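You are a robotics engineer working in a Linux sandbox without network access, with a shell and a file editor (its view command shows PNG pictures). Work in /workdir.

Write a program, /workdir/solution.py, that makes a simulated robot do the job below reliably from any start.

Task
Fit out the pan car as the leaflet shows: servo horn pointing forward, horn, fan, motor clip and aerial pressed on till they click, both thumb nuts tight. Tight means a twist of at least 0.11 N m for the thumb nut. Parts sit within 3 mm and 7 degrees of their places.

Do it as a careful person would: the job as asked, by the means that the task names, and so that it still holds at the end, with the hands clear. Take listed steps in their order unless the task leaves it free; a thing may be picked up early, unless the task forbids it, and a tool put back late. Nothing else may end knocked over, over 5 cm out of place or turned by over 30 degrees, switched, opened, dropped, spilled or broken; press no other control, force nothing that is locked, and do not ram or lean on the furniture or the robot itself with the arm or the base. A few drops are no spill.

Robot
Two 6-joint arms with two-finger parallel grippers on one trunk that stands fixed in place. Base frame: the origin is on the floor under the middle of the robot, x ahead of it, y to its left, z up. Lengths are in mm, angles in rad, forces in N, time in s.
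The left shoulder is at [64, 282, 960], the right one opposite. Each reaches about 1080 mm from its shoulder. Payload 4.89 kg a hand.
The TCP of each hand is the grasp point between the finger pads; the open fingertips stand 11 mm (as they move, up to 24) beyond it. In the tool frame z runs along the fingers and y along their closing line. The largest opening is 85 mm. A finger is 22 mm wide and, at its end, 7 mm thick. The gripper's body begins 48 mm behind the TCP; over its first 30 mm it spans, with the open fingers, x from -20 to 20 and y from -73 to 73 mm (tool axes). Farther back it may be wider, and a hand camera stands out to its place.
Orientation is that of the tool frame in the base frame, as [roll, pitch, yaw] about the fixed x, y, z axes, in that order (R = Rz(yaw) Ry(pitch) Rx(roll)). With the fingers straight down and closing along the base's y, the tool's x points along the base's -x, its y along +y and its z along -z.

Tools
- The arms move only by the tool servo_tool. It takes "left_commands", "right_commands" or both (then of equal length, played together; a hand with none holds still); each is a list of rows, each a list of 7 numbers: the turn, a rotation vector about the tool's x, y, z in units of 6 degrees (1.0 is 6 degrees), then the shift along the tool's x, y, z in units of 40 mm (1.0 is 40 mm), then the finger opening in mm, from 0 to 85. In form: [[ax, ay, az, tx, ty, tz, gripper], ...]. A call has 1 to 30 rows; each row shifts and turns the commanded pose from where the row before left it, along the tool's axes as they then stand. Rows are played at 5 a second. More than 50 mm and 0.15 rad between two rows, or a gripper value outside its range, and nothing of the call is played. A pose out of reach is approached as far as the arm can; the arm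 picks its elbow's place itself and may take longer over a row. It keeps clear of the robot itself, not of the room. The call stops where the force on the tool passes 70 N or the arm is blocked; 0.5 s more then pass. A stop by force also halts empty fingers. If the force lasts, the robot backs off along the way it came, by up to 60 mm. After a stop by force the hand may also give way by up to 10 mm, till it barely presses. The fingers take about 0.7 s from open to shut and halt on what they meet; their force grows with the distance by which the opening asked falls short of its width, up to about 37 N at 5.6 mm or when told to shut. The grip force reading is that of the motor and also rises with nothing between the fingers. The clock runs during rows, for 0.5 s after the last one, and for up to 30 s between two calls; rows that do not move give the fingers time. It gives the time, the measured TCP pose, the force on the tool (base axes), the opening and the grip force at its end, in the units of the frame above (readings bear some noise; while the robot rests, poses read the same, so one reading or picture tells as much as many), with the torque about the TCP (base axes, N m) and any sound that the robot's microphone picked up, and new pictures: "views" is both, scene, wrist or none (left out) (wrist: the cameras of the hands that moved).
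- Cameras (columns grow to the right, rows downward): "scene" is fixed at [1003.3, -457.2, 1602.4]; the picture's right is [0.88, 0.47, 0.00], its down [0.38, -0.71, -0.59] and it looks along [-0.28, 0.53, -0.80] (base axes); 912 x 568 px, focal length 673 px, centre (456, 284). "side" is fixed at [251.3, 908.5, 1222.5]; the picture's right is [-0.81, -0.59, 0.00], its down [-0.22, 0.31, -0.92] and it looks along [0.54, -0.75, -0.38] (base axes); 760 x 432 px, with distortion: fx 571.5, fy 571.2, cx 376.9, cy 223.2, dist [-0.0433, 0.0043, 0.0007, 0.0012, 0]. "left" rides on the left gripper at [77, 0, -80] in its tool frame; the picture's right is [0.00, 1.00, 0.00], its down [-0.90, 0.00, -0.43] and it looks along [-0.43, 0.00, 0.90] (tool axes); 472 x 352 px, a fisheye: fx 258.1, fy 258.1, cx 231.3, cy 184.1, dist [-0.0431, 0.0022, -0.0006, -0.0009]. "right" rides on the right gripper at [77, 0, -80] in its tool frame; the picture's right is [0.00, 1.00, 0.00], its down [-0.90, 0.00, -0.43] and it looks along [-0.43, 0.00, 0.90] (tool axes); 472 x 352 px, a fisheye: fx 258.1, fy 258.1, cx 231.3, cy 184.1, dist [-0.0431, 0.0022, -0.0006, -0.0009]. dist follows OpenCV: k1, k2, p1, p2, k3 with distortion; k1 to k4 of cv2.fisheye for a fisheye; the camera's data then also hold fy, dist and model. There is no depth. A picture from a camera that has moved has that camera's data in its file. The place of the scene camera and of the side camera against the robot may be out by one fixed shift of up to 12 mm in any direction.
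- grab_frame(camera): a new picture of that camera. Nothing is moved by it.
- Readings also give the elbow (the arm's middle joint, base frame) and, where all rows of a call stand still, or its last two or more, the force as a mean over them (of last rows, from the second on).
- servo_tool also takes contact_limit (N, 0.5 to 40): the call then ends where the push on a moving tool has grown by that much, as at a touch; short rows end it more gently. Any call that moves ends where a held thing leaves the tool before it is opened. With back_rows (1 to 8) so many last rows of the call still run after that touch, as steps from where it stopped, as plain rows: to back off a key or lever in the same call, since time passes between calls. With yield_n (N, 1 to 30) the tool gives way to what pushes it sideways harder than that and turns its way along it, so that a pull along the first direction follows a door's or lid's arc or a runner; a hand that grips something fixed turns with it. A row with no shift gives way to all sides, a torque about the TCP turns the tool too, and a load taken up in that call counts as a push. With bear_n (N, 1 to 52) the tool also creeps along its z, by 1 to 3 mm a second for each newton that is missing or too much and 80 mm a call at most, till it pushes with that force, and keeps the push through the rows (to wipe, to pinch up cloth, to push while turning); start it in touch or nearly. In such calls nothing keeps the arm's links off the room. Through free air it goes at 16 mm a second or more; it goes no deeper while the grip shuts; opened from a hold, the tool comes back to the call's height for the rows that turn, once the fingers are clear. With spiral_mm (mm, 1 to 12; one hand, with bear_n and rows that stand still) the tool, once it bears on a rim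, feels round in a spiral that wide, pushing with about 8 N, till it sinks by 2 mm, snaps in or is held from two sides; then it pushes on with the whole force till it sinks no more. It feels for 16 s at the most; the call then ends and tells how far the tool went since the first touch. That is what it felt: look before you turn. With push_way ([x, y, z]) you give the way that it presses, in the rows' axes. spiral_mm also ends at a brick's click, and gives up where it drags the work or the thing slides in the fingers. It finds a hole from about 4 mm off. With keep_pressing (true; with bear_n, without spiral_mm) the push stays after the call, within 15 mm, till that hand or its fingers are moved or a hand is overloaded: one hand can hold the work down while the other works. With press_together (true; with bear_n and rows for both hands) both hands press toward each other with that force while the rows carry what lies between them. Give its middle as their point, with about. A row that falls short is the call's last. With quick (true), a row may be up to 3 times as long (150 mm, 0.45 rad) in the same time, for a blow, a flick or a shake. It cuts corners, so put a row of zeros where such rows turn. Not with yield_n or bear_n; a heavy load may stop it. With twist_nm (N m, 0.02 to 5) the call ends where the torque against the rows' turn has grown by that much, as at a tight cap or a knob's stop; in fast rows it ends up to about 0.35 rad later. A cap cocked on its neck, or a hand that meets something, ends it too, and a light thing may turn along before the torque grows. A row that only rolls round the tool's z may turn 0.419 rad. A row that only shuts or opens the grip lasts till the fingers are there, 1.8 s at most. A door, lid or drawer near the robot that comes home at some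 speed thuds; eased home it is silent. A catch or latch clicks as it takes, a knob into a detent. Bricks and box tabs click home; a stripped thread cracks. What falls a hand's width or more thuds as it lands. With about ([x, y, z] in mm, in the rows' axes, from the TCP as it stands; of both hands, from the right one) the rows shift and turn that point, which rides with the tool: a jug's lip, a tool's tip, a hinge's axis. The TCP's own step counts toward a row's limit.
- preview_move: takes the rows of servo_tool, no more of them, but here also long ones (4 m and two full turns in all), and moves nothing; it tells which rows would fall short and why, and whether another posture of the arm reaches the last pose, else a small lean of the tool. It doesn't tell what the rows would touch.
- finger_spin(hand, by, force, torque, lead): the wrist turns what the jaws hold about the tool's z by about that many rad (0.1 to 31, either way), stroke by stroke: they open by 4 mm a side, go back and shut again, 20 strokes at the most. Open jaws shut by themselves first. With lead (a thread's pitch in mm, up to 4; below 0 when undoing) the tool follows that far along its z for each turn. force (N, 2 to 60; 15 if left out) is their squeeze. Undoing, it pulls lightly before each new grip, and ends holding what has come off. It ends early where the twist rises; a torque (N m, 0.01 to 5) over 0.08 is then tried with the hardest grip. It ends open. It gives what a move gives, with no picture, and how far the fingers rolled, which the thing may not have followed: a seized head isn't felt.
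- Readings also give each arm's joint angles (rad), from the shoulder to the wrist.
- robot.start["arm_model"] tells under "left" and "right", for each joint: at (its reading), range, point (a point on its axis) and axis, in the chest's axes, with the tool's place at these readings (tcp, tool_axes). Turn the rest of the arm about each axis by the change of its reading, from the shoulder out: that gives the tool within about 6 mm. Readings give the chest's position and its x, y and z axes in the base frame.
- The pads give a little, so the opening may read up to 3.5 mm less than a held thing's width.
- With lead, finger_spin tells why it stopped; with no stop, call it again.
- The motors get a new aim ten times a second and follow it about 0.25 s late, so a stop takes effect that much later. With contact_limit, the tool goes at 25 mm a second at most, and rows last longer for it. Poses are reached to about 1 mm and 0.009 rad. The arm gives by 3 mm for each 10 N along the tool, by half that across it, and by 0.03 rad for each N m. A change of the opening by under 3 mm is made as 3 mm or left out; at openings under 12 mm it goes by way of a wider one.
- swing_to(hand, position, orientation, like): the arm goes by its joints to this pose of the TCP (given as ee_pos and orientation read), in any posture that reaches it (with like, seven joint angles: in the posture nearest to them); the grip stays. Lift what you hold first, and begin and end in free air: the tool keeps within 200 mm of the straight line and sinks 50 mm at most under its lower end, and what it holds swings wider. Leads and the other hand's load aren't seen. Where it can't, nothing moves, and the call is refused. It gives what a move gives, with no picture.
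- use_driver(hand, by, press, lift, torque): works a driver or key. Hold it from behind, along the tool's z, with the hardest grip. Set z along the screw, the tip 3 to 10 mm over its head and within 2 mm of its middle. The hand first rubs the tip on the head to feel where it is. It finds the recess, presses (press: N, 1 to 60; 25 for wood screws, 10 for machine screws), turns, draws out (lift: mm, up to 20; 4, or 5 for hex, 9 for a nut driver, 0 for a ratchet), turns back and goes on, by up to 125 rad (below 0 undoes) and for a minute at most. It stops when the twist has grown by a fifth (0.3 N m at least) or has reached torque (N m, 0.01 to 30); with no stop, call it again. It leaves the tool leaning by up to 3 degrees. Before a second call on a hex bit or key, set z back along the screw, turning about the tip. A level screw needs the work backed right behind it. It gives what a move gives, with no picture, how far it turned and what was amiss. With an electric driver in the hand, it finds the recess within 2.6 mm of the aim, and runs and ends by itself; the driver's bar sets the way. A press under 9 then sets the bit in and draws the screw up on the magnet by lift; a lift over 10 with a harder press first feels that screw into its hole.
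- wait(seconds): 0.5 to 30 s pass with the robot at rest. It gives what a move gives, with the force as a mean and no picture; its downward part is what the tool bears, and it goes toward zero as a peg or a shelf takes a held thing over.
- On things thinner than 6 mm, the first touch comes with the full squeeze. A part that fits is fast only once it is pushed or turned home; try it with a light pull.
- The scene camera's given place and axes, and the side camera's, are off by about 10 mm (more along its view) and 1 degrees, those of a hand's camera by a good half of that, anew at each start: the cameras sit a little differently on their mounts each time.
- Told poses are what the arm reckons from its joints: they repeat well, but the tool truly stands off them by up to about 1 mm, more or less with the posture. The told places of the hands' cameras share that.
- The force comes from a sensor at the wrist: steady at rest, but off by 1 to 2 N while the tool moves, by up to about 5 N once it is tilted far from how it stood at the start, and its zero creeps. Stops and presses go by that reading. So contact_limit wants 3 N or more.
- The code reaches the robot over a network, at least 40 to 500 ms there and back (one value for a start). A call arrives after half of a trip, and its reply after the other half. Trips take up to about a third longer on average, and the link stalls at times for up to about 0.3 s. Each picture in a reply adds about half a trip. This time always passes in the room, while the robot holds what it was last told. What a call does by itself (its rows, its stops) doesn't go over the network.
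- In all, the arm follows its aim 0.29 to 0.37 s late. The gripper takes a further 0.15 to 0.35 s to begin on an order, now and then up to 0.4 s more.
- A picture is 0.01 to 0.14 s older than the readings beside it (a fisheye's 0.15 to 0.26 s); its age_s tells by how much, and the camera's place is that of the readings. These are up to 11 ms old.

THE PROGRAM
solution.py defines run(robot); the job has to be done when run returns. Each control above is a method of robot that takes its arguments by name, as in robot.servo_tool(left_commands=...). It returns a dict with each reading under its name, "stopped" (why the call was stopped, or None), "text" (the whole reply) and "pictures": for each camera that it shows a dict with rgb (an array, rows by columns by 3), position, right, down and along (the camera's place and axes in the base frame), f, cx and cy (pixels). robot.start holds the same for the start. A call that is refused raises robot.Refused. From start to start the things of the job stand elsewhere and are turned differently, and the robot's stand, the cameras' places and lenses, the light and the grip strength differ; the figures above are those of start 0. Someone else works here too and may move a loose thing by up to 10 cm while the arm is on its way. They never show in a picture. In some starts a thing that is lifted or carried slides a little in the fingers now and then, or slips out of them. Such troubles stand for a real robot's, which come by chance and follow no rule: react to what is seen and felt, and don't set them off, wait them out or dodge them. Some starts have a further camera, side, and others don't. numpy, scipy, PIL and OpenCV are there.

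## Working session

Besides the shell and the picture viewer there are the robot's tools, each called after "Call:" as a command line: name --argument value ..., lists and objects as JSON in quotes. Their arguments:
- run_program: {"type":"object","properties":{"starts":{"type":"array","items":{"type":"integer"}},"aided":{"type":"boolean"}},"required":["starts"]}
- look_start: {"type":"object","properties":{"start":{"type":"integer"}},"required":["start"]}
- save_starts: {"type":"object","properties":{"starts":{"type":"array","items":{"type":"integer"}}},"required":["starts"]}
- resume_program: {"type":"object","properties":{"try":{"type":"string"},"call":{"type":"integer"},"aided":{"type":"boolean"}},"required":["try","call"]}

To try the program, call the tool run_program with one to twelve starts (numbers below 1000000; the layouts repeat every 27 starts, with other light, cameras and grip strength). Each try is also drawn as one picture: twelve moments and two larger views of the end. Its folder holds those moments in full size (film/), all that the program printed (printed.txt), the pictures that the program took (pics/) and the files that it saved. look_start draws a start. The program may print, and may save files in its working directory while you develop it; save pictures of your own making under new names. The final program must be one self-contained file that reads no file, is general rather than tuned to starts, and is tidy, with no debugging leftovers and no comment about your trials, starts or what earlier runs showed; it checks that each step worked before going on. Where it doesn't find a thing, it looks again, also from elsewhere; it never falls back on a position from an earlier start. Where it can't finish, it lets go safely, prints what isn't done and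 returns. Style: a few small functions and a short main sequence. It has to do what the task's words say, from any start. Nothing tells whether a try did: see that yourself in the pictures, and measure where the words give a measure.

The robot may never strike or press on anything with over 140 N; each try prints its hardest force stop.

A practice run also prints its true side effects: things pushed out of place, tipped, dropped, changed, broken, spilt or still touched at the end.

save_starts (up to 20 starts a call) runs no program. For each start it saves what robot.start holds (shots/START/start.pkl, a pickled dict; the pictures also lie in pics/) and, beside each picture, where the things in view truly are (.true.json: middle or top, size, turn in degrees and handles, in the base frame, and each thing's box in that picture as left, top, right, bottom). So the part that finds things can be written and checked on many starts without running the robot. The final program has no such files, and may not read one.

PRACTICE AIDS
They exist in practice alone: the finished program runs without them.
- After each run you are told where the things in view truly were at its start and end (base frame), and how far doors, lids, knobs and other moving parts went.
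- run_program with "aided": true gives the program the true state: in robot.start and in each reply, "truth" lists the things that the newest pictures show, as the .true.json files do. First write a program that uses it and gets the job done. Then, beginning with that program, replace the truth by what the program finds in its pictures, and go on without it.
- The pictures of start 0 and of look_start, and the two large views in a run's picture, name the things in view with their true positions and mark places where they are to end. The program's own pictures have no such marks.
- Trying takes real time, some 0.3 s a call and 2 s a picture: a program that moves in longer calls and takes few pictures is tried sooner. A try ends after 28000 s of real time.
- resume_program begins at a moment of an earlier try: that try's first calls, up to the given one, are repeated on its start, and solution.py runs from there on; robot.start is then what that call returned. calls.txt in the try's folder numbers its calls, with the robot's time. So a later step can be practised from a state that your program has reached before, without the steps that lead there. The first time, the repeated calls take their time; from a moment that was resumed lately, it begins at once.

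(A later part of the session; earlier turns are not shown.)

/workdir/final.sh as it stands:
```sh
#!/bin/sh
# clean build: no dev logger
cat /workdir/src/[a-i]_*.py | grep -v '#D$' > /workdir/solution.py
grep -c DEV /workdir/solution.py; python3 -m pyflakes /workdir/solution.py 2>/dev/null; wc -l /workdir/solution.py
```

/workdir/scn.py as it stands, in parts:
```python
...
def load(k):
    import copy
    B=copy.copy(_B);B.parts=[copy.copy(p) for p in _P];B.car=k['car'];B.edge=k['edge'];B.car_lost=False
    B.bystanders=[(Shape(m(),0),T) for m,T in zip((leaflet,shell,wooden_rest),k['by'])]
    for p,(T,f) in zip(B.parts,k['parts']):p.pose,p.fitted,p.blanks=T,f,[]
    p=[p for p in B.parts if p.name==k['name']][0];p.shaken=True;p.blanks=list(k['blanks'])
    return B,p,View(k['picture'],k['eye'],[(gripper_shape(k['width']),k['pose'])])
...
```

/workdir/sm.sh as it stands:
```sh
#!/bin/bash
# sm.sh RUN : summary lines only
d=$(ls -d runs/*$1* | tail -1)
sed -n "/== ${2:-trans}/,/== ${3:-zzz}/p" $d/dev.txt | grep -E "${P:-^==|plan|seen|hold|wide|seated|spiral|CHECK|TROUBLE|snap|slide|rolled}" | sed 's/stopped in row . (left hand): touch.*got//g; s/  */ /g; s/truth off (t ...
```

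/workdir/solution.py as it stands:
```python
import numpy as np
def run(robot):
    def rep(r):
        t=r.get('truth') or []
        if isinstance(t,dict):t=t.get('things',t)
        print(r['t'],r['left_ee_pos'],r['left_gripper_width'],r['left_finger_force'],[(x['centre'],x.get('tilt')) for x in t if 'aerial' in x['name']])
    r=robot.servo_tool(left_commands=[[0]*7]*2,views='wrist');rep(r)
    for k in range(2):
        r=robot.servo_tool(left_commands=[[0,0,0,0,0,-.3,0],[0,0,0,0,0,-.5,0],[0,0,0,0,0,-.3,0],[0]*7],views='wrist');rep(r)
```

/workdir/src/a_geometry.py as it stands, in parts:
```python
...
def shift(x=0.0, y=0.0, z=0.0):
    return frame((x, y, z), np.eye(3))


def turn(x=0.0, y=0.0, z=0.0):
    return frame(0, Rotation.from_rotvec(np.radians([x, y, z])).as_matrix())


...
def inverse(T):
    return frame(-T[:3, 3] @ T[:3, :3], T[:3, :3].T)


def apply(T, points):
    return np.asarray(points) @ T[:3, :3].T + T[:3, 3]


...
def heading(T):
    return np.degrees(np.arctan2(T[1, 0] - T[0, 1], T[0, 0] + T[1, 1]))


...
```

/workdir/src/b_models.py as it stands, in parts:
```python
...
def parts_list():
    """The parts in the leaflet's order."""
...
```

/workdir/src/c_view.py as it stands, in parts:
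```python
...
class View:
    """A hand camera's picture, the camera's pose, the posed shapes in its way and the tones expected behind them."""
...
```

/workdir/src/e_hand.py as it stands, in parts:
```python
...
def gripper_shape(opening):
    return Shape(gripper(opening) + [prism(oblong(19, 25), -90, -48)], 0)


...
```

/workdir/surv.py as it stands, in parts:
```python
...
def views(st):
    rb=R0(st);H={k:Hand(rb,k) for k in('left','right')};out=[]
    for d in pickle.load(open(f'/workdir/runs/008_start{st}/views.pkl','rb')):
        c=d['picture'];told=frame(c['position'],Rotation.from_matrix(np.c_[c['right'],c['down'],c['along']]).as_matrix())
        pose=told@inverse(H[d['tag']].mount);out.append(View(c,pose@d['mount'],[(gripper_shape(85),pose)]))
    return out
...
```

```bash
cd /workdir; for s in 039_start1006 039_start1008 039_start1009 038_start1005; do echo $s; W=170 ./sm.sh $s horn speed; done
```

```text
039_start1006
== horn
 plan horn 0.28 left tilts 0.0 0.14 w 13.4 c [-7 -2 6.] to [884 316 787.] 0
 seen 0.62 [-0.15 -0.63 0 0 0 1.01] tr [-0.4 0.6 -0.4] tilt 0/0
 hold 0.36 [0.23 -0.13 0 ] [0 0 -0.69] tr [-0.3 -0.1 -0.4] tilt 0/0
 wide 0.43 [0.02 -0.01 0.1 ] [0 0.43 0 ]
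 hold 0.43 [0 0 0.02] [0 0.02 0 ] tr [-0.1 -0.3 -0.8] tilt 0/0
 seated [0 0 1.42]
 CHECK horn 0.62 [-0.49 -0.94 1.48 -1.58 4.58 -7.53] loose
 TROUBLE horn it does not show in its seat
 CHECK horn 0.68 [-0.38 -0.34 2.81 -1.16 4.87 -7.5 ] loose
 plan horn CROWDED 1.6 left tilts 4.81 0.0 w 13.4 c [-7 2 6.] to [757 445 740.] 0
 seen 0.55 [-0.3 -0.83 -0.04 0.01 0 -0.15] tr [-0.8 -0.3 0.5] tilt 6/4
 hold 0.36 [0.42 0 0.03] [-0.05 0.03 0.65] tr [-1.2 -0.2 0.4] tilt 5/4
 plan horn 0.27 left tilts 0.0 0.23 w 13.4 c [-7 2 6.] to [884 315 787.] 0
 seen 0.54 [1.23 -0.2 0 0 0 -0.23] tr [0.1 0.6 -0.4] tilt 0/0
 hold 0.37 [-0.16 0.17 0 ] [0 0 -0.66] tr [0.2 0.3 -0.4] tilt 0/0
 wide 0.29 [0.42 -0.03 -0.41] [-0.01 -1.68 0.08]
 hold 0.27 [0 0 0.37] [0 -0.01 0.01] tr [0 0.1 -0.9] tilt 0/0
 seated [0 0 0.63]
 CHECK horn 0.65 [-0.59 -0.47 2.19 -2.56 2.48 1.98] loose
 #94 t263.3 l 8 {'bear_n': 50} at [885.4 314.6 819.8] err [0.6 -0.4 -1.1] F [-13.8 0.7 50.4] w 0.0 heard: snap
 CHECK horn 0.66 [-0.93 -0.72 0.24 -0.4 -0.56 3.03] 
== speed controller
039_start1008
== horn
 plan horn 0.34 left tilts 0.0 0.24 w 13.4 c [-7 -2 6.] to [845 189 787.] 0
 seen 0.57 [0.11 0.61 0 0 0 0.19] tr [-0.7 0.3 -0.4] tilt 0/0
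 hold 0.36 [0.3 -0.22 0 ] [0 0 -1.99] tr [-0.7 -0.1 -0.4] tilt 0/0
 wide 0.47 [-0.28 -0.01 0.03] [-0.01 -0.57 -0.05]
 hold 0.48 [0 0 -0.23] [0 -0.02 -0.01] tr [-0.4 0 -0.3] tilt 1/0
 seated [0 0 0.41]
 CHECK horn 0.67 [0.03 -0.42 2.07 -3.12 1.79 5.6 ] loose
 TROUBLE horn it does not show in its seat
 CHECK horn 0.65 [-0.26 -1 1.57 -4.9 1.53 5.58] loose
 plan horn CROWDED 1.6 left tilts 5.17 0.0 w 13.4 c [-7 -2 6.] to [702 217 740.] 0
 seen 0.6 [-0.43 -0.1 -0.02 -0.01 -0.04 0.44] tr [-0.6 0.4 -0.9] tilt 4/5
 hold 0.44 [0.08 -0.24 -0.02] [-0.08 0.11 -1.57] tr [-0.4 0 -0.9] tilt 5/5
 plan horn 0.27 left tilts 0.0 0.25 w 13.4 c [-7 -2 6.] to [845 189 787.] 0
 seen 0.66 [0.49 -0.09 0 0 0 1.14] tr [-0.5 -0.1 -0.4] tilt 0/0
 hold 0.49 [0.12 -0.12 0 ] [0 0 -0.9] tr [-0.7 0.2 -0.4] tilt 0/0
 wide 0.5 [0.17 0.01 -0.28] [-0.02 -0.11 0.05]
 hold 0.5 [0.01 0 -0.01] [0 -0.02 0.02] tr [-0.1 0.4 -1.2] tilt 0/0
 seated [0 0 0.11]
 CHECK horn 0.67 [0.64 -0.12 1.25 -1.36 1.02 5.2 ] loose
 TROUBLE horn it does not show in its seat
 CHECK horn 0.68 [0.63 0.26 2.27 -2.34 0.56 5.2 ] loose
 plan horn CROWDED 1.59 left tilts 2.53 0.0 w 13.4 c [-7 -2 6.] to [703 218 740.] 0
 seen 0.63 [0.06 0.26 0.01 0 -0.01 0.19] tr [-0.7 -0.1 0.2] tilt 2/2
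 hold 0.44 [0.44 -0.1 -0.01] [-0.01 0.03 -0.67] tr [-1.1 0.1 0.2] tilt 2/2
 plan horn 0.27 left tilts 0.0 0.27 w 13.4 c [-7 -2 6.] to [845 189 787.] 0
 seen 0.64 [-0.23 -0.07 0 0 0 -0.03] tr [-0.7 0.2 -0.4] tilt 0/0
 hold 0.44 [0.43 -0.5 0 ] [0 0.01 -6.4 ] tr [0.3 0.2 -0.4] tilt 0/0
 wide 0.41 [-0.3 0.02 -0.02] [-0.01 -1.59 -0.09]
 hold 0.41 [0 0 0.04] [0 -0.04 -0.02] tr [-0.1 0.6 -1 ] tilt 1/0
 seated [0 0 1.12]
 CHECK horn 0.63 [0.04 0.16 0.97 1.24 2.04 -1.38] loose
 #119 t307.9 l 8 {'bear_n': 32} at [845.9 187.6 820.4] err [1 -0.5 -1.3] F [-6.4 -0.6 33.3] w 0.0 heard: snap
 CHECK horn 0.66 [-0.08 0.1 0.16 -0.21 -0.27 -0.89] 
== speed controller
039_start1009
== horn
 plan horn 0.3 left tilts 0.0 0.33 w 13.4 c [-7 -2 6.] to [826 384 787.] 0
 seen 0.67 [-0.42 -0.08 0 0 0 0.06] tr [-0.9 0.8 -0.4] tilt 0/0
 hold 0.36 [-0.24 -0.15 0 ] [0 0 -2.06] tr [-0.1 0.4 -0.4] tilt 0/0
 wide 0.46 [-0.29 -0.07 0.33] [0 -0.99 -0.21]
 hold 0.41 [-0.01 -0.01 0.21] [0 -0.03 -0.05] tr [0.1 0.2 -0.6] tilt 1/0
 seated [0 0 0.59]
 CHECK horn 0.63 [-0.21 -0.69 1.38 -3.14 2.98 7.63] loose
 TROUBLE horn it does not show in its seat
 CHECK horn 0.6 [0.1 -0.33 2.07 -2.99 1.76 7.21] loose
 plan horn CROWDED 1.59 left tilts 3.31 0.0 w 13.4 c [-7 2 6.] to [720 350 740.] 0
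 seen 0.5 [-0.84 -0.25 -0.04 0 0 0.1 ] tr [-1.9 -0.9 -0.9] tilt 5/3
 hold 0.33 [-1.02 0.09 -0.02] [0 -0.01 -0.16] tr [-0.8 -0.1 -0.9] tilt 3/3
 plan horn 0.27 left tilts 0.0 0.16 w 13.4 c [-7 2 6.] to [825 383 787.] 0
 seen 0.49 [-0.56 -0.12 0 0 0 -0.33] tr [-0.7 1.3 -0.4] tilt 0/0
 hold 0.35 [-0.24 0.01 0 ] [0 0 -0.48] tr [-0.5 1.2 -0.4] tilt 0/0
 wide 0.28 [0.21 0.03 -0.36] [0 -1.8 0 ]
 hold 0.26 [0 0 0.14] [0 -0.03 0 ] tr [-1.2 0.7 0 ] tilt 0/0
 seated [0 0 0.71]
 CHECK horn 0.66 [-0.24 -0.19 2.01 0.25 1.48 1.09] loose
 #91 t244.2 l 8 {'bear_n': 32} at [825.6 382.3 820.1] err [0.3 -0.3 -1.3] F [-5.5 -0.7 33 ] w 0.0 heard: snap
 CHECK horn 0.67 [-0.44 -0.54 0.3 -0.12 0.07 1.55] 
== speed controller
038_start1005
== horn
 plan horn 0.35 left tilts 0.0 0.11 w 13.4 c [-7 2 6.] to [820 253 787.] 0
 seen 0.49 [-0.4 0.26 0 0 0 -2.15] tr [-0.7 0.5 -0.4] tilt 0/0
 hold 0.32 [-0.58 0.01 0 ] [0 0 -1.] tr [-0.1 0.4 -0.4] tilt 0/0
 wide 0.35 [0.32 -0.03 -0.29] [-0.01 -0.82 0.06]
 hold 0.32 [0 0 0.2] [0 -0.04 0.01] tr [-0.8 -0.4 -1.1] tilt 0/0
 seated [0 0 2.95]
 CHECK horn 0.63 [-0.83 0.49 2.11 1.15 2.29 -7.9 ] loose
 TROUBLE horn it does not show in its seat
 CHECK horn 0.61 [-0.93 0.31 1.8 1.78 3.45 -7.56] loose
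 plan horn CROWDED 1.6 left tilts 3.89 0.0 w 13.4 c [-7 -2 6.] to [716 211 740.] 0
 seen 0.55 [0.54 0.1 0.03 0 0 -0.05] tr [-0.5 0.7 -0.6] tilt 6/3
 hold 0.36 [-0.28 -0.33 0.03] [-0.19 -0.16 -3.7 ] tr [-0.1 -0.4 -1.6] tilt 4/3
 plan horn 0.27 left tilts 0.0 0.05 w 13.4 c [-7 -2 6.] to [820 253 787.] 0
 seen 0.61 [-0.03 0.08 0 0 0 0.44] tr [0 0.1 -0.4] tilt 0/0
 hold 0.43 [0.25 -0.11 0 ] [0 0 -0.6] tr [-0.3 0.3 -0.4] tilt 0/0
 wide 0.45 [-0.2 0.01 0.23] [0 -0.8 0 ]
 hold 0.45 [0 0 0.12] [0 -0.04 0 ] tr [0 0.7 -1.6] tilt 0/0
 seated [0 0 1.85]
 CHECK horn 0.62 [0.25 0.26 1.9 0.8 3.31 -2.29] loose
 #90 t262.7 l 8 {'bear_n': 32} at [821.3 252.5 820.1] err [1 -0.4 -1.4] F [-4.3 0.3 29.8] w 0.0 heard: snap
 CHECK horn 0.64 [0.28 0.29 0.22 -0.36 -0.25 -2.46] 
== speed controller
```

```bash
cd /workdir && export OMP_NUM_THREADS=1 && cat > t55.py <<'EOF'
from lib import *
import re
horn_=parts_list()[2];ims=[]
for d in sorted(glob.glob('runs/03[789]*_start*')):
    try:V=pickle.load(open(d+'/views.pkl','rb'))
    except Exception:continue
    txt=open(d+'/dev.txt').read()
    if '== horn' not in txt:continue
    sec=txt.split('== horn')[1].split('\n==')[0]
    pairs=re.findall(r'seated \[([^\]]*)\](?:(?!plan).)*?CHECK horn [\d.]+ \[([^\]]*)\]',sec,re.S)
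    P=[v for v in V if v['tag']=='prior' and v['name']=='horn']
    k=0
    for i,v in enumerate(P):
        if v['spread'][2]<1 or k>=len(pairs):continue
        out=[]
        for w in (P[i-1],v):
            view=View(w['picture'],w['eye'],[(gripper_shape(w['width']),w['pose'])])
            sc=[]
            for yaw in range(-12,13,3):
                piv=shift(*apply(w['T'],(0,0,6)))
                T,met=fit(horn_.shape,piv@turn(z=yaw)@inverse(piv)@w['T'],[view],(.5,.3,1,.3,.3,1.5),piv)
                sc.append((met,heading(T@inverse(w['T']))))
            out+=list(max(sc))
        rel=inverse(v['pose'])@v['T']
        print(d[5:],'seated',pairs[k][0].split()[2],'check yaw',pairs[k][1].split()[5],'| at pick %.2f %5.1f  hover %.2f %5.1f'%tuple(out),'arm dir in tool',rel[:2,0].round(1));k+=1
EOF
python3 t55.py; grep -n -A6 "def horn" src/b_models.py
```

```text
037_start1000 seated 2.52 check yaw 3.76 | at pick 0.21   1.8  hover 0.37  -3.2 arm dir in tool [-0.9  0.3]
037_start1001 seated 0.26 check yaw 0.95 | at pick 0.31   0.6  hover 0.33   9.4 arm dir in tool [-0.9  0.3]
037_start1007 seated -0.28 check yaw 1.43 | at pick 0.38   2.8  hover 0.36   0.5 arm dir in tool [-1.  -0.3]
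037_start1013 seated 1.23 check yaw -0.95 | at pick 0.40  -2.6  hover 0.32   3.1 arm dir in tool [0.9 0. ]
037_start1014 seated 1.19 check yaw -1.12 | at pick 0.42  -1.2  hover 0.35  -0.1 arm dir in tool [ 0.9 -0.3]
037_start1016 seated 0.15 check yaw -0.6 | at pick 0.29   7.6  hover 0.27  -2.9 arm dir in tool [-1.   0.3]
037_start1017 seated 0.97 check yaw 3.65 | at pick 0.47   3.2  hover 0.44   0.4 arm dir in tool [1.  0.3]
037_start1017 seated 1.2 check yaw 0.38 | at pick 0.53   6.1  hover 0.42   1.1 arm dir in tool [1.  0.2]
037_start1022 seated 2.43 check yaw -3. | at pick 0.45   0.0  hover 0.36   0.1 arm dir in tool [1.  0.3]
037_start1023 seated 1.28 check yaw -2.7 | at pick 0.42  11.9  hover 0.23  12.2 arm dir in tool [-1.   0.3]
037_start999 seated 1.39 check yaw -0.05 | at pick 0.31   5.6  hover 0.36   6.1 arm dir in tool [-0.9  0.3]
038_start1001 seated 0.54 check yaw -4.3 | at pick 0.32   4.9  hover 0.28  -1.1 arm dir in tool [-0.9  0.4]
038_start1001 seated 2.95 check yaw -10.35 | at pick 0.33   0.3  hover 0.29  -1.0 arm dir in tool [-0.9  0.3]
038_start1001 seated 0.13 check yaw 3.67 | at pick 0.35  -0.0  hover 0.29  -0.3 arm dir in tool [-1.   0.3]
038_start1002 seated 0.75 check yaw 0.14 | at pick 0.42   0.2  hover 0.40   1.2 arm dir in tool [1.  0.3]
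038_start1003 seated 1.58 check yaw -1.37 | at pick 0.45   0.9  hover 0.42  -0.8 arm dir in tool [1.  0.3]
038_start1004 seated 1.19 check yaw 1.24 | at pick 0.41  -1.2  hover 0.36  11.9 arm dir in tool [-1.   0.3]
038_start1005 seated 2.95 check yaw -7.9 | at pick 0.35   2.5  hover 0.37   3.7 arm dir in tool [-0.9  0.3]
038_start1005 seated 1.85 check yaw -2.29 | at pick 0.44   0.6  hover 0.45   0.4 arm dir in tool [1.  0.3]
038_start1014 seated 1.54 check yaw -2.71 | at pick 0.42  -6.1  hover 0.31  -3.2 arm dir in tool [ 0.9 -0.2]
038_start999 seated 0.97 check yaw -2.81 | at pick 0.37   1.0  hover 0.44   0.3 arm dir in tool [1.  0.3]
039_start1005 seated 1.08 check yaw 0.57 | at pick 0.29  12.2  hover 0.43  12.0 arm dir in tool [-1.   0.3]
039_start1006 seated 1.42 check yaw -7.53 | at pick 0.36   0.7  hover 0.43  -0.1 arm dir in tool [1.  0.3]
039_start1006 seated 0.63 check yaw 1.98 | at pick 0.38   0.5  hover 0.33   5.7 arm dir in tool [-0.9  0.3]
039_start1008 seated 0.41 check yaw 5.6 | at pick 0.35   1.8  hover 0.48   0.3 arm dir in tool [1.  0.3]
039_start1008 seated 0.11 check yaw 5.2 | at pick 0.51   0.9  hover 0.49  -0.1 arm dir in tool [1.  0.3]
039_start1008 seated 1.12 check yaw -1.38 | at pick 0.49   7.7  hover 0.44   1.4 arm dir in tool [1.  0.2]
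039_start1009 seated 0.59 check yaw 7.63 | at pick 0.38   2.7  hover 0.47   1.2 arm dir in tool [1.  0.3]
039_start1009 seated 0.71 check yaw 1.09 | at pick 0.36   1.9  hover 0.34  12.1 arm dir in tool [-0.9  0.3]
039_start1011 seated 1.2 check yaw -0.79 | at pick 0.41   4.6  hover 0.40   1.0 arm dir in tool [1.  0.3]
039_start1012 seated 0.27 check yaw -0.49 | at pick 0.32  -2.0  hover 0.25   0.1 arm dir in tool [-1.   0.3]
039_start1015 seated 0.95 check yaw -0.23 | at pick 0.41   3.5  hover 0.44   0.6 arm dir in tool [1.  0.3]
15:def horn():
16-    return [prism(circle(7), 0, 9.2, 'white'), prism(mirrored([(4, 5.6), (24, 3.5)]), 0, 4.4, 'white'),
17-            mark(circle(2.8, sides=12), 9.2), prism(circle(2, 19.8, sides=8), 7.4, 9)]
18-
19-
20-def controller():
21-    return ([prism(oblong(18.6, 15.8), 0, 15, 'blue'), prism(oblong(17, 15), 15, 19.6, 'blue')]
```

```bash
cd /workdir && ./final.sh && cp -r src bak/src_045 && cp solution.py bak/final_045.py && awk 'length>130' solution.py | wc -l && python3 -c "
import runpy;m=runpy.run_path('solution.py');print('run' in m)" && md5sum solution.py
```

```text
0
1707 /workdir/solution.py
0
True
42f9518f94cd5101dceff59f7d94cbcd  solution.py
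```

Call:
run_program --starts '[2006,2009,2012,2014,2015,2016,2017,2018,2019,2020]'

```text
start 2006: the program ran to its end; ended at 1255 s after 404 calls; force stops 0; side effects: none; picture: runs/041_start2006/film.png
truly, at the start (base frame, mm): pan car chassis middle [893.0, 211.0, 769.0], turned -93.0 degrees; steering servo middle [739.0, 356.0, 761.0], turned 17.0 degrees; radio receiver middle [679.0, 406.0, 748.0], turned -178.0 degrees; speed controller middle [722.0, 120.0, 752.0], turned 26.0 degrees; lap transponder middle [872.0, 608.0, 747.0], turned 46.0 degrees; short race battery middle [945.0, -25.0, 752.0], turned -94.0 degrees; battery strap middle [844.0, -216.0, 745.0], turned 55.0 degrees; foam bumper middle [874.0, 440.0, 749.0], turned -106.0 degrees; bumper brace middle [697.0, 613.0, 744.0], turned -115.0 degrees; brushless motor middle [701.0, -42.0, 758.0], turned -35.0 degrees; servo horn middle [709.0, 531.0, 745.0], turned 121.0 degrees; cooling fan middle [642.0, 68.0, 745.0], turned 102.0 degrees; motor clip middle [664.0, 304.0, 747.0], turned 99.0 degrees; aerial mast middle [746.0, 544.0, 782.0], turned -90.0 degrees; thumb nut middle [892.0, -142.0, 746.0], turned 122.0 degrees; thumb nut middle [946.0, -101.0, 746.0], turned -27.0 degrees
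truly, at the end (base frame, mm): pan car chassis middle [873.0, 210.0, 769.0], turned -92.0 degrees; steering servo middle [867.0, 283.0, 770.0], turned -93.0 degrees; radio receiver middle [837.0, 236.0, 757.0], turned 88.0 degrees; speed controller middle [909.0, 233.0, 761.0], turned 88.0 degrees; lap transponder middle [878.0, 325.0, 767.0], turned 87.0 degrees; short race battery middle [871.0, 170.0, 762.0], turned -92.0 degrees; battery strap middle [872.0, 169.0, 779.0], turned 88.0 degrees; foam bumper middle [880.0, 372.0, 758.0], turned -93.0 degrees; bumper brace middle [880.0, 366.0, 771.0], turned -92.0 degrees; brushless motor middle [875.0, 102.0, 769.0], turned -92.0 degrees; servo horn middle [876.0, 291.0, 792.0], turned -89.0 degrees; cooling fan middle [909.0, 233.0, 774.0], turned 88.0 degrees; motor clip middle [851.0, 103.0, 780.0], turned -92.0 degrees; aerial mast middle [870.0, 234.0, 794.0], turned -108.0 degrees; thumb nut middle [932.0, 168.0, 784.0], turned 142.0 degrees; thumb nut middle [812.0, 172.0, 784.0], turned -3.0 degrees
motor: it slipped from the fingers
motor: it slipped from the fingers
motor clip: it slipped from the fingers
The car is fitted out.

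start 2009: the program ran to its end; ended at 1085 s after 339 calls; force stops 0; side effects: none; picture: runs/041_start2009/film.png
truly, at the start (base frame, mm): pan car chassis middle [853.0, 269.0, 769.0], turned -94.0 degrees; steering servo middle [738.0, 608.0, 761.0], turned -116.0 degrees; radio receiver middle [692.0, 381.0, 748.0], turned 163.0 degrees; speed controller middle [690.0, 82.0, 752.0], turned -9.0 degrees; lap transponder middle [682.0, 251.0, 747.0], turned -79.0 degrees; short race battery middle [896.0, 9.0, 752.0], turned -36.0 degrees; battery strap middle [995.0, 225.0, 745.0], turned -4.0 degrees; foam bumper middle [897.0, 513.0, 749.0], turned -86.0 degrees; bumper brace middle [666.0, 480.0, 744.0], turned 172.0 degrees; brushless motor middle [840.0, -231.0, 758.0], turned 61.0 degrees; servo horn middle [849.0, 590.0, 745.0], turned -150.0 degrees; cooling fan middle [807.0, -71.0, 745.0], turned 6.0 degrees; motor clip middle [767.0, -145.0, 747.0], turned 126.0 degrees; aerial mast middle [684.0, 556.0, 782.0], turned -79.0 degrees; thumb nut middle [662.0, -56.0, 746.0], turned 174.0 degrees; thumb nut middle [681.0, 152.0, 746.0], turned 139.0 degrees
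truly, at the end (base frame, mm): pan car chassis middle [852.0, 266.0, 769.0], turned -94.0 degrees; steering servo middle [846.0, 338.0, 770.0], turned -94.0 degrees; radio receiver middle [816.0, 292.0, 757.0], turned 86.0 degrees; speed controller middle [888.0, 287.0, 761.0], turned 86.0 degrees; lap transponder middle [860.0, 380.0, 767.0], turned -94.0 degrees; short race battery middle [849.0, 225.0, 762.0], turned -94.0 degrees; battery strap middle [849.0, 226.0, 779.0], turned 86.0 degrees; foam bumper middle [863.0, 427.0, 758.0], turned -95.0 degrees; bumper brace middle [862.0, 421.0, 771.0], turned 86.0 degrees; brushless motor middle [850.0, 157.0, 769.0], turned -94.0 degrees; servo horn middle [857.0, 346.0, 792.0], turned -93.0 degrees; cooling fan middle [888.0, 287.0, 774.0], turned -4.0 degrees; motor clip middle [825.0, 159.0, 780.0], turned 86.0 degrees; aerial mast middle [849.0, 290.0, 794.0], turned -110.0 degrees; thumb nut middle [909.0, 221.0, 784.0], turned -176.0 degrees; thumb nut middle [789.0, 230.0, 784.0], turned 144.0 degrees
The car is fitted out.

start 2012: the program ran to its end; ended at 1304 s after 384 calls; force stops 0; side effects: none; picture: runs/041_start2012/film.png
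truly, at the start (base frame, mm): pan car chassis middle [845.0, 266.0, 769.0], turned -90.0 degrees; steering servo middle [877.0, 633.0, 761.0], turned -171.0 degrees; radio receiver middle [649.0, 591.0, 748.0], turned 33.0 degrees; speed controller middle [975.0, 249.0, 752.0], turned 94.0 degrees; lap transponder middle [666.0, 364.0, 747.0], turned 59.0 degrees; short race battery middle [1039.0, -43.0, 752.0], turned 137.0 degrees; battery strap middle [814.0, -214.0, 745.0], turned 108.0 degrees; foam bumper middle [861.0, 522.0, 749.0], turned -57.0 degrees; bumper brace middle [800.0, 658.0, 744.0], turned 134.0 degrees; brushless motor middle [873.0, 16.0, 758.0], turned -103.0 degrees; servo horn middle [1033.0, 524.0, 745.0], turned -17.0 degrees; cooling fan middle [656.0, 306.0, 745.0], turned -147.0 degrees; motor clip middle [773.0, -66.0, 747.0], turned 97.0 degrees; aerial mast middle [696.0, 506.0, 782.0], turned -71.0 degrees; thumb nut middle [692.0, 223.0, 746.0], turned -56.0 degrees; thumb nut middle [734.0, -15.0, 746.0], turned -84.0 degrees
truly, at the end (base frame, mm): pan car chassis middle [845.0, 267.0, 769.0], turned -90.0 degrees; steering servo middle [835.0, 339.0, 770.0], turned -90.0 degrees; radio receiver middle [807.0, 291.0, 757.0], turned 90.0 degrees; speed controller middle [879.0, 291.0, 761.0], turned 90.0 degrees; lap transponder middle [845.0, 382.0, 767.0], turned 90.0 degrees; short race battery middle [845.0, 226.0, 762.0], turned 90.0 degrees; battery strap middle [845.0, 226.0, 779.0], turned 89.0 degrees; foam bumper middle [845.0, 429.0, 758.0], turned -90.0 degrees; bumper brace middle [846.0, 423.0, 771.0], turned 90.0 degrees; brushless motor middle [851.0, 159.0, 769.0], turned -90.0 degrees; servo horn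 middle [846.0, 348.0, 792.0], turned -92.0 degrees; cooling fan middle [879.0, 291.0, 774.0], turned 180.0 degrees; motor clip middle [826.0, 159.0, 780.0], turned -90.0 degrees; aerial mast middle [841.0, 291.0, 794.0], turned 144.0 degrees; thumb nut middle [785.0, 227.0, 784.0], turned -61.0 degrees; thumb nut middle [905.0, 227.0, 784.0], turned -88.0 degrees
aerial: it slipped from the fingers
The car is fitted out.

start 2014: the program ran to its end; ended at 1140 s after 366 calls; force stops 0; side effects: none; picture: runs/041_start2014/film.png
truly, at the start (base frame, mm): pan car chassis middle [890.0, 245.0, 769.0], turned -85.0 degrees; steering servo middle [680.0, 393.0, 761.0], turned 106.0 degrees; radio receiver middle [686.0, 249.0, 748.0], turned -33.0 degrees; speed controller middle [715.0, 179.0, 752.0], turned -62.0 degrees; lap transponder middle [654.0, 176.0, 747.0], turned 57.0 degrees; short race battery middle [786.0, -204.0, 752.0], turned -125.0 degrees; battery strap middle [926.0, -83.0, 745.0], turned -116.0 degrees; foam bumper middle [854.0, 647.0, 749.0], turned 83.0 degrees; bumper brace middle [671.0, 464.0, 744.0], turned 53.0 degrees; brushless motor middle [996.0, 9.0, 758.0], turned -58.0 degrees; servo horn middle [655.0, 330.0, 745.0], turned 37.0 degrees; cooling fan middle [800.0, -121.0, 745.0], turned 154.0 degrees; motor clip middle [683.0, 81.0, 747.0], turned -119.0 degrees; aerial mast middle [906.0, 557.0, 782.0], turned -55.0 degrees; thumb nut middle [674.0, -72.0, 746.0], turned -9.0 degrees; thumb nut middle [704.0, -22.0, 746.0], turned -92.0 degrees
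truly, at the end (base frame, mm): pan car chassis middle [881.0, 243.0, 769.0], turned -85.0 degrees; steering servo middle [865.0, 313.0, 770.0], turned -85.0 degrees; radio receiver middle [841.0, 262.0, 757.0], turned -85.0 degrees; speed controller middle [913.0, 269.0, 761.0], turned -85.0 degrees; lap transponder middle [870.0, 356.0, 767.0], turned 95.0 degrees; short race battery middle [884.0, 203.0, 762.0], turned -85.0 degrees; battery strap middle [885.0, 202.0, 779.0], turned -85.0 degrees; foam bumper middle [866.0, 404.0, 758.0], turned -85.0 degrees; bumper brace middle [866.0, 398.0, 771.0], turned 95.0 degrees; brushless motor middle [897.0, 135.0, 769.0], turned -85.0 degrees; servo horn middle [874.0, 322.0, 792.0], turned -86.0 degrees; cooling fan middle [913.0, 269.0, 774.0], turned -175.0 degrees; motor clip middle [872.0, 133.0, 780.0], turned -85.0 degrees; aerial mast middle [875.0, 266.0, 794.0], turned -66.0 degrees; thumb nut middle [944.0, 208.0, 784.0], turned 24.0 degrees; thumb nut middle [825.0, 197.0, 784.0], turned -87.0 degrees
horn: it does not show in its seat
The car is fitted out.

start 2015: the program ran to its end; ended at 1128 s after 331 calls; force stops 0; side effects: none; picture: runs/041_start2015/film.png
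truly, at the start (base frame, mm): pan car chassis middle [895.0, 316.0, 769.0], turned -90.0 degrees; steering servo middle [923.0, 643.0, 761.0], turned -160.0 degrees; radio receiver middle [735.0, 370.0, 748.0], turned 147.0 degrees; speed controller middle [737.0, 271.0, 752.0], turned -169.0 degrees; lap transponder middle [762.0, 565.0, 747.0], turned 56.0 degrees; short race battery middle [966.0, 75.0, 752.0], turned -88.0 degrees; battery strap middle [881.0, -31.0, 745.0], turned 82.0 degrees; foam bumper middle [948.0, 563.0, 749.0], turned -94.0 degrees; bumper brace middle [887.0, 738.0, 744.0], turned 81.0 degrees; brushless motor middle [718.0, 126.0, 758.0], turned 71.0 degrees; servo horn middle [750.0, 476.0, 745.0], turned -88.0 degrees; cooling fan middle [1041.0, 326.0, 745.0], turned -103.0 degrees; motor clip middle [857.0, -141.0, 747.0], turned -175.0 degrees; aerial mast middle [708.0, 468.0, 782.0], turned -65.0 degrees; thumb nut middle [776.0, 43.0, 746.0], turned 72.0 degrees; thumb nut middle [706.0, 29.0, 746.0], turned 58.0 degrees
truly, at the end (base frame, mm): pan car chassis middle [895.0, 315.0, 769.0], turned -90.0 degrees; steering servo middle [885.0, 386.0, 770.0], turned -90.0 degrees; radio receiver middle [858.0, 339.0, 757.0], turned 90.0 degrees; speed controller middle [930.0, 339.0, 761.0], turned -90.0 degrees; lap transponder middle [896.0, 430.0, 767.0], turned 90.0 degrees; short race battery middle [894.0, 275.0, 762.0], turned -90.0 degrees; battery strap middle [896.0, 275.0, 779.0], turned 90.0 degrees; foam bumper middle [896.0, 476.0, 758.0], turned -90.0 degrees; bumper brace middle [895.0, 471.0, 771.0], turned 90.0 degrees; brushless motor middle [901.0, 206.0, 769.0], turned -90.0 degrees; servo horn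 middle [895.0, 395.0, 792.0], turned -91.0 degrees; cooling fan middle [930.0, 339.0, 774.0], turned -90.0 degrees; motor clip middle [876.0, 206.0, 780.0], turned 89.0 degrees; aerial mast middle [891.0, 338.0, 794.0], turned -75.0 degrees; thumb nut middle [955.0, 274.0, 784.0], turned 85.0 degrees; thumb nut middle [835.0, 275.0, 784.0], turned 57.0 degrees
The car is fitted out.

start 2016: the program ran to its end; ended at 1335 s after 408 calls; force stops 0; side effects: none; picture: runs/041_start2016/film.png
truly, at the start (base frame, mm): pan car chassis middle [926.0, 160.0, 769.0], turned -96.0 degrees; steering servo middle [768.0, 331.0, 761.0], turned 4.0 degrees; radio receiver middle [757.0, 517.0, 748.0], turned 141.0 degrees; speed controller middle [730.0, 182.0, 752.0], turned 96.0 degrees; lap transponder middle [764.0, 23.0, 747.0], turned -99.0 degrees; short race battery middle [1005.0, -94.0, 752.0], turned -79.0 degrees; battery strap middle [937.0, -211.0, 745.0], turned -121.0 degrees; foam bumper middle [913.0, 401.0, 749.0], turned -100.0 degrees; bumper brace middle [745.0, 439.0, 744.0], turned 53.0 degrees; brushless motor middle [820.0, -194.0, 758.0], turned -139.0 degrees; servo horn middle [1074.0, 419.0, 745.0], turned 132.0 degrees; cooling fan middle [726.0, 258.0, 745.0], turned 56.0 degrees; motor clip middle [890.0, -114.0, 747.0], turned -100.0 degrees; aerial mast middle [807.0, 371.0, 782.0], turned -74.0 degrees; thumb nut middle [759.0, -128.0, 746.0], turned 134.0 degrees; thumb nut middle [744.0, -207.0, 746.0], turned -78.0 degrees
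truly, at the end (base frame, mm): pan car chassis middle [922.0, 160.0, 769.0], turned -96.0 degrees; steering servo middle [921.0, 233.0, 770.0], turned -96.0 degrees; radio receiver middle [888.0, 188.0, 757.0], turned 84.0 degrees; speed controller middle [959.0, 180.0, 761.0], turned 84.0 degrees; lap transponder middle [935.0, 274.0, 767.0], turned -96.0 degrees; short race battery middle [919.0, 121.0, 762.0], turned -96.0 degrees; battery strap middle [918.0, 121.0, 779.0], turned -96.0 degrees; foam bumper middle [940.0, 322.0, 758.0], turned -96.0 degrees; bumper brace middle [939.0, 315.0, 771.0], turned 84.0 degrees; brushless motor middle [918.0, 52.0, 769.0], turned -96.0 degrees; servo horn middle [931.0, 240.0, 792.0], turned -94.0 degrees; cooling fan middle [959.0, 180.0, 774.0], turned 85.0 degrees; motor clip middle [893.0, 55.0, 780.0], turned -96.0 degrees; aerial mast middle [921.0, 184.0, 794.0], turned -81.0 degrees; thumb nut middle [978.0, 114.0, 784.0], turned 147.0 degrees; thumb nut middle [858.0, 127.0, 784.0], turned -63.0 degrees
horn: it does not show in its seat
The car is fitted out.

start 2017: the program ran to its end; ended at 1334 s after 404 calls; force stops 0; side effects: none; picture: runs/041_start2017/film.png
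truly, at the start (base frame, mm): pan car chassis middle [909.0, 185.0, 769.0], turned -83.0 degrees; steering servo middle [819.0, 420.0, 761.0], turned 86.0 degrees; radio receiver middle [716.0, 343.0, 748.0], turned -175.0 degrees; speed controller middle [738.0, 198.0, 752.0], turned -75.0 degrees; lap transponder middle [698.0, 290.0, 747.0], turned -12.0 degrees; short race battery middle [971.0, -61.0, 752.0], turned 90.0 degrees; battery strap middle [1009.0, -232.0, 745.0], turned -77.0 degrees; foam bumper middle [838.0, 549.0, 749.0], turned -175.0 degrees; bumper brace middle [1017.0, 439.0, 744.0], turned 160.0 degrees; brushless motor middle [748.0, -123.0, 758.0], turned -61.0 degrees; servo horn middle [703.0, 518.0, 745.0], turned 40.0 degrees; cooling fan middle [765.0, 470.0, 745.0], turned 129.0 degrees; motor clip middle [730.0, 100.0, 747.0], turned -60.0 degrees; aerial mast middle [895.0, 421.0, 782.0], turned -72.0 degrees; thumb nut middle [744.0, 32.0, 746.0], turned 6.0 degrees; thumb nut middle [839.0, -29.0, 746.0], turned -143.0 degrees
truly, at the end (base frame, mm): pan car chassis middle [913.0, 182.0, 769.0], turned -82.0 degrees; steering servo middle [893.0, 253.0, 770.0], turned -82.0 degrees; radio receiver middle [873.0, 201.0, 757.0], turned 98.0 degrees; speed controller middle [944.0, 211.0, 761.0], turned -82.0 degrees; lap transponder middle [898.0, 296.0, 767.0], turned -82.0 degrees; short race battery middle [919.0, 143.0, 762.0], turned 98.0 degrees; battery strap middle [918.0, 142.0, 779.0], turned -82.0 degrees; foam bumper middle [892.0, 343.0, 758.0], turned -82.0 degrees; bumper brace middle [893.0, 336.0, 771.0], turned 98.0 degrees; brushless motor middle [933.0, 76.0, 769.0], turned 98.0 degrees; servo horn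 middle [902.0, 262.0, 792.0], turned -81.0 degrees; cooling fan middle [944.0, 211.0, 774.0], turned 97.0 degrees; motor clip middle [909.0, 73.0, 780.0], turned -83.0 degrees; aerial mast middle [906.0, 205.0, 794.0], turned -91.0 degrees; thumb nut middle [978.0, 150.0, 784.0], turned 23.0 degrees; thumb nut middle [859.0, 135.0, 784.0], turned -89.0 degrees
foam bumper: no grasp reaches it
foam bumper: no grasp reaches it
brace: it slipped from the fingers
The car is fitted out.

start 2018: the program did not end by itself; ended at 570 s after 207 calls; force stops 0; side effects: none; picture: runs/041_start2018/film.png
truly, at the start (base frame, mm): pan car chassis middle [845.0, 216.0, 769.0], turned -90.0 degrees; steering servo middle [699.0, 464.0, 761.0], turned -176.0 degrees; radio receiver middle [792.0, 567.0, 748.0], turned -176.0 degrees; speed controller middle [670.0, 131.0, 752.0], turned -16.0 degrees; lap transponder middle [697.0, 58.0, 747.0], turned 88.0 degrees; short race battery middle [992.0, -115.0, 752.0], turned 2.0 degrees; battery strap middle [857.0, -171.0, 745.0], turned -37.0 degrees; foam bumper middle [914.0, 484.0, 749.0], turned -88.0 degrees; bumper brace middle [779.0, 427.0, 744.0], turned -90.0 degrees; brushless motor middle [903.0, -94.0, 758.0], turned -65.0 degrees; servo horn middle [797.0, 622.0, 745.0], turned -108.0 degrees; cooling fan middle [870.0, -23.0, 745.0], turned 130.0 degrees; motor clip middle [739.0, -98.0, 747.0], turned 74.0 degrees; aerial mast middle [859.0, 531.0, 782.0], turned -105.0 degrees; thumb nut middle [949.0, 6.0, 746.0], turned -179.0 degrees; thumb nut middle [718.0, -18.0, 746.0], turned 129.0 degrees
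truly, at the end (base frame, mm): pan car chassis middle [845.0, 214.0, 769.0], turned -90.0 degrees; steering servo middle [835.0, 285.0, 770.0], turned -91.0 degrees; radio receiver middle [808.0, 238.0, 757.0], turned 90.0 degrees; speed controller middle [880.0, 237.0, 761.0], turned -90.0 degrees; lap transponder middle [845.0, 328.0, 767.0], turned 90.0 degrees; short race battery middle [846.0, 173.0, 762.0], turned -90.0 degrees; battery strap middle [857.0, -171.0, 745.0], turned -37.0 degrees; foam bumper middle [914.0, 484.0, 749.0], turned -88.0 degrees; bumper brace middle [779.0, 427.0, 744.0], turned -90.0 degrees; brushless motor middle [851.0, 105.0, 769.0], turned -90.0 degrees; servo horn middle [845.0, 293.0, 792.0], turned -90.0 degrees; cooling fan middle [880.0, 237.0, 774.0], turned 180.0 degrees; motor clip middle [827.0, 105.0, 780.0], turned 90.0 degrees; aerial mast middle [859.0, 531.0, 782.0], turned -105.0 degrees; thumb nut middle [949.0, 6.0, 746.0], turned -179.0 degrees; thumb nut middle [718.0, -18.0, 746.0], turned 129.0 degrees

start 2019: the program ran to its end; ended at 1245 s after 408 calls; force stops 0; side effects: none; picture: runs/041_start2019/film.png
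truly, at the start (base frame, mm): pan car chassis middle [845.0, 116.0, 769.0], turned -90.0 degrees; steering servo middle [721.0, 466.0, 761.0], turned -5.0 degrees; radio receiver middle [923.0, 409.0, 748.0], turned -54.0 degrees; speed controller middle [666.0, 158.0, 752.0], turned 138.0 degrees; lap transponder middle [692.0, 302.0, 747.0], turned -72.0 degrees; short race battery middle [949.0, -113.0, 752.0], turned -67.0 degrees; battery strap middle [1067.0, -181.0, 745.0], turned 93.0 degrees; foam bumper middle [869.0, 337.0, 749.0], turned -96.0 degrees; bumper brace middle [1000.0, 55.0, 744.0], turned -179.0 degrees; brushless motor middle [838.0, -231.0, 758.0], turned 27.0 degrees; servo horn middle [760.0, 330.0, 745.0], turned 40.0 degrees; cooling fan middle [721.0, -260.0, 745.0], turned 62.0 degrees; motor clip middle [644.0, -90.0, 747.0], turned 128.0 degrees; aerial mast middle [685.0, 370.0, 782.0], turned -84.0 degrees; thumb nut middle [670.0, -253.0, 746.0], turned 23.0 degrees; thumb nut middle [674.0, -304.0, 746.0], turned 9.0 degrees
truly, at the end (base frame, mm): pan car chassis middle [844.0, 121.0, 769.0], turned -90.0 degrees; steering servo middle [834.0, 193.0, 770.0], turned -90.0 degrees; radio receiver middle [806.0, 145.0, 757.0], turned -90.0 degrees; speed controller middle [878.0, 144.0, 761.0], turned 90.0 degrees; lap transponder middle [844.0, 235.0, 767.0], turned -90.0 degrees; short race battery middle [844.0, 80.0, 761.0], turned -90.0 degrees; battery strap middle [844.0, 81.0, 779.0], turned 90.0 degrees; foam bumper middle [844.0, 283.0, 758.0], turned -90.0 degrees; bumper brace middle [844.0, 276.0, 771.0], turned 90.0 degrees; brushless motor middle [850.0, 13.0, 769.0], turned -90.0 degrees; servo horn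 middle [844.0, 202.0, 792.0], turned -88.0 degrees; cooling fan middle [878.0, 144.0, 774.0], turned 90.0 degrees; motor clip middle [826.0, 13.0, 780.0], turned 90.0 degrees; aerial mast middle [840.0, 145.0, 794.0], turned -114.0 degrees; thumb nut middle [784.0, 81.0, 784.0], turned 31.0 degrees; thumb nut middle [904.0, 81.0, 784.0], turned 52.0 degrees
The car is fitted out.

start 2020: the program ran to its end; ended at 1121 s after 365 calls; force stops 0; side effects: none; picture: runs/041_start2020/film.png
truly, at the start (base frame, mm): pan car chassis middle [848.0, 129.0, 769.0], turned -94.0 degrees; steering servo middle [833.0, 377.0, 761.0], turned 6.0 degrees; radio receiver middle [694.0, 164.0, 748.0], turned 151.0 degrees; speed controller middle [696.0, 70.0, 752.0], turned 170.0 degrees; lap transponder middle [885.0, 352.0, 747.0], turned 158.0 degrees; short race battery middle [690.0, -161.0, 752.0], turned -93.0 degrees; battery strap middle [888.0, -195.0, 745.0], turned -83.0 degrees; foam bumper middle [655.0, 342.0, 749.0], turned 60.0 degrees; bumper brace middle [839.0, 459.0, 744.0], turned 80.0 degrees; brushless motor middle [826.0, -261.0, 758.0], turned 65.0 degrees; servo horn middle [932.0, 392.0, 745.0], turned 37.0 degrees; cooling fan middle [687.0, 245.0, 745.0], turned -93.0 degrees; motor clip middle [713.0, -93.0, 747.0], turned 75.0 degrees; aerial mast middle [791.0, 417.0, 782.0], turned -60.0 degrees; thumb nut middle [898.0, -115.0, 746.0], turned -112.0 degrees; thumb nut middle [648.0, -279.0, 746.0], turned 154.0 degrees
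truly, at the end (base frame, mm): pan car chassis middle [847.0, 125.0, 769.0], turned -94.0 degrees; steering servo middle [842.0, 198.0, 770.0], turned -94.0 degrees; radio receiver middle [810.0, 151.0, 757.0], turned 86.0 degrees; speed controller middle [883.0, 147.0, 761.0], turned -94.0 degrees; lap transponder middle [854.0, 240.0, 767.0], turned 86.0 degrees; short race battery middle [843.0, 85.0, 762.0], turned -94.0 degrees; battery strap middle [844.0, 85.0, 779.0], turned -93.0 degrees; foam bumper middle [857.0, 287.0, 758.0], turned -94.0 degrees; bumper brace middle [857.0, 281.0, 771.0], turned 86.0 degrees; brushless motor middle [846.0, 17.0, 769.0], turned -94.0 degrees; servo horn middle [852.0, 205.0, 792.0], turned -91.0 degrees; cooling fan middle [883.0, 147.0, 774.0], turned -94.0 degrees; motor clip middle [821.0, 18.0, 780.0], turned -94.0 degrees; aerial mast middle [844.0, 149.0, 794.0], turned -78.0 degrees; thumb nut middle [784.0, 89.0, 784.0], turned -119.0 degrees; thumb nut middle [904.0, 81.0, 784.0], turned 178.0 degrees
The car is fitted out.
```

```bash
cd /workdir; d=runs/041_start2018; ls -la --time-style=full-iso $d | head; cat $d/printed.txt; tail -12 $d/calls.txt; ls --time-style=full-iso -l $d/pics | tail -6; for s in 2015 2016 2017 2018 2019 2020; do stat -c '%y %n' runs/041_start$s/calls.txt; done; free -m; ps aux --sort=-%cpu | head -5 | cut -c1-160
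```

```text
total 1560
drwxr-xr-x   4 agent agent    4096 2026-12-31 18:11:26.042191872 +0000 .
drwxr-xr-x 143 agent agent    4096 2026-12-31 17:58:55.666160223 +0000 ..
-rw-r--r--   1 agent agent    4626 1970-01-01 00:00:00.000000000 +0000 calls.txt
drwxr-xr-x   2 agent agent    4096 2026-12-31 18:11:26.018191871 +0000 film
-rw-r--r--   1 agent agent 1484960 1970-01-01 00:00:00.000000000 +0000 film.png
drwxr-xr-x   2 agent agent    4096 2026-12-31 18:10:47.277317063 +0000 pics
-rw-r--r--   1 agent agent       0 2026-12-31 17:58:56.002706330 +0000 printed.txt
-rw-r--r--   1 agent agent   85038 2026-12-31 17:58:55.678228008 +0000 solution.py
196 546.5 s servo_tool
197 548.3 s servo_tool
198 550.5 s servo_tool
199 551.9 s servo_tool
200 553.9 s servo_tool
201 558.5 s servo_tool
202 560.8 s servo_tool
203 562.9 s servo_tool
204 564.9 s servo_tool
205 566.4 s servo_tool
206 568.1 s servo_tool
207 570.0 s servo_tool
-rw-r--r-- 1 agent agent    272 1970-01-01 00:00:00.000000000 +0000 238_left.json
-rw-r--r-- 1 agent agent 180351 1970-01-01 00:00:00.000000000 +0000 238_left.png
-rw-r--r-- 1 agent agent    272 1970-01-01 00:00:00.000000000 +0000 240_left.json
-rw-r--r-- 1 agent agent 204761 1970-01-01 00:00:00.000000000 +0000 240_left.png
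-rw-r--r-- 1 agent agent    269 1970-01-01 00:00:00.000000000 +0000 247_left.json
-rw-r--r-- 1 agent agent 204091 1970-01-01 00:00:00.000000000 +0000 247_left.png
1970-01-01 00:00:00.000000000 +0000 runs/041_start2015/calls.txt
1970-01-01 00:00:00.000000000 +0000 runs/041_start2016/calls.txt
1970-01-01 00:00:00.000000000 +0000 runs/041_start2017/calls.txt
1970-01-01 00:00:00.000000000 +0000 runs/041_start2018/calls.txt
1970-01-01 00:00:00.000000000 +0000 runs/041_start2019/calls.txt
1970-01-01 00:00:00.000000000 +0000 runs/041_start2020/calls.txt
               total        used        free      shared  buff/cache   available
Mem:            3984         305        3746          13         113        3678
Swap:              0           0           0
USER       PID %CPU %MEM    VSZ   RSS TTY      STAT START   TIME COMMAND
root         1  0.3  0.3  67208 14372 ?        S<Ll Dec30   6:22 /process_api --firecracker-init --addr 0.0.0.0:2024 --max-ws-buffer-size 32768 --block-local-co
root     16806  0.2  0.0      0     0 ?        I    18:11   0:08 [kdamond.0]
root     16448  0.0  0.0      0     0 ?        I    17:53   0:00 [kworker/1:0-cgroup_pidlist_destroy]
```

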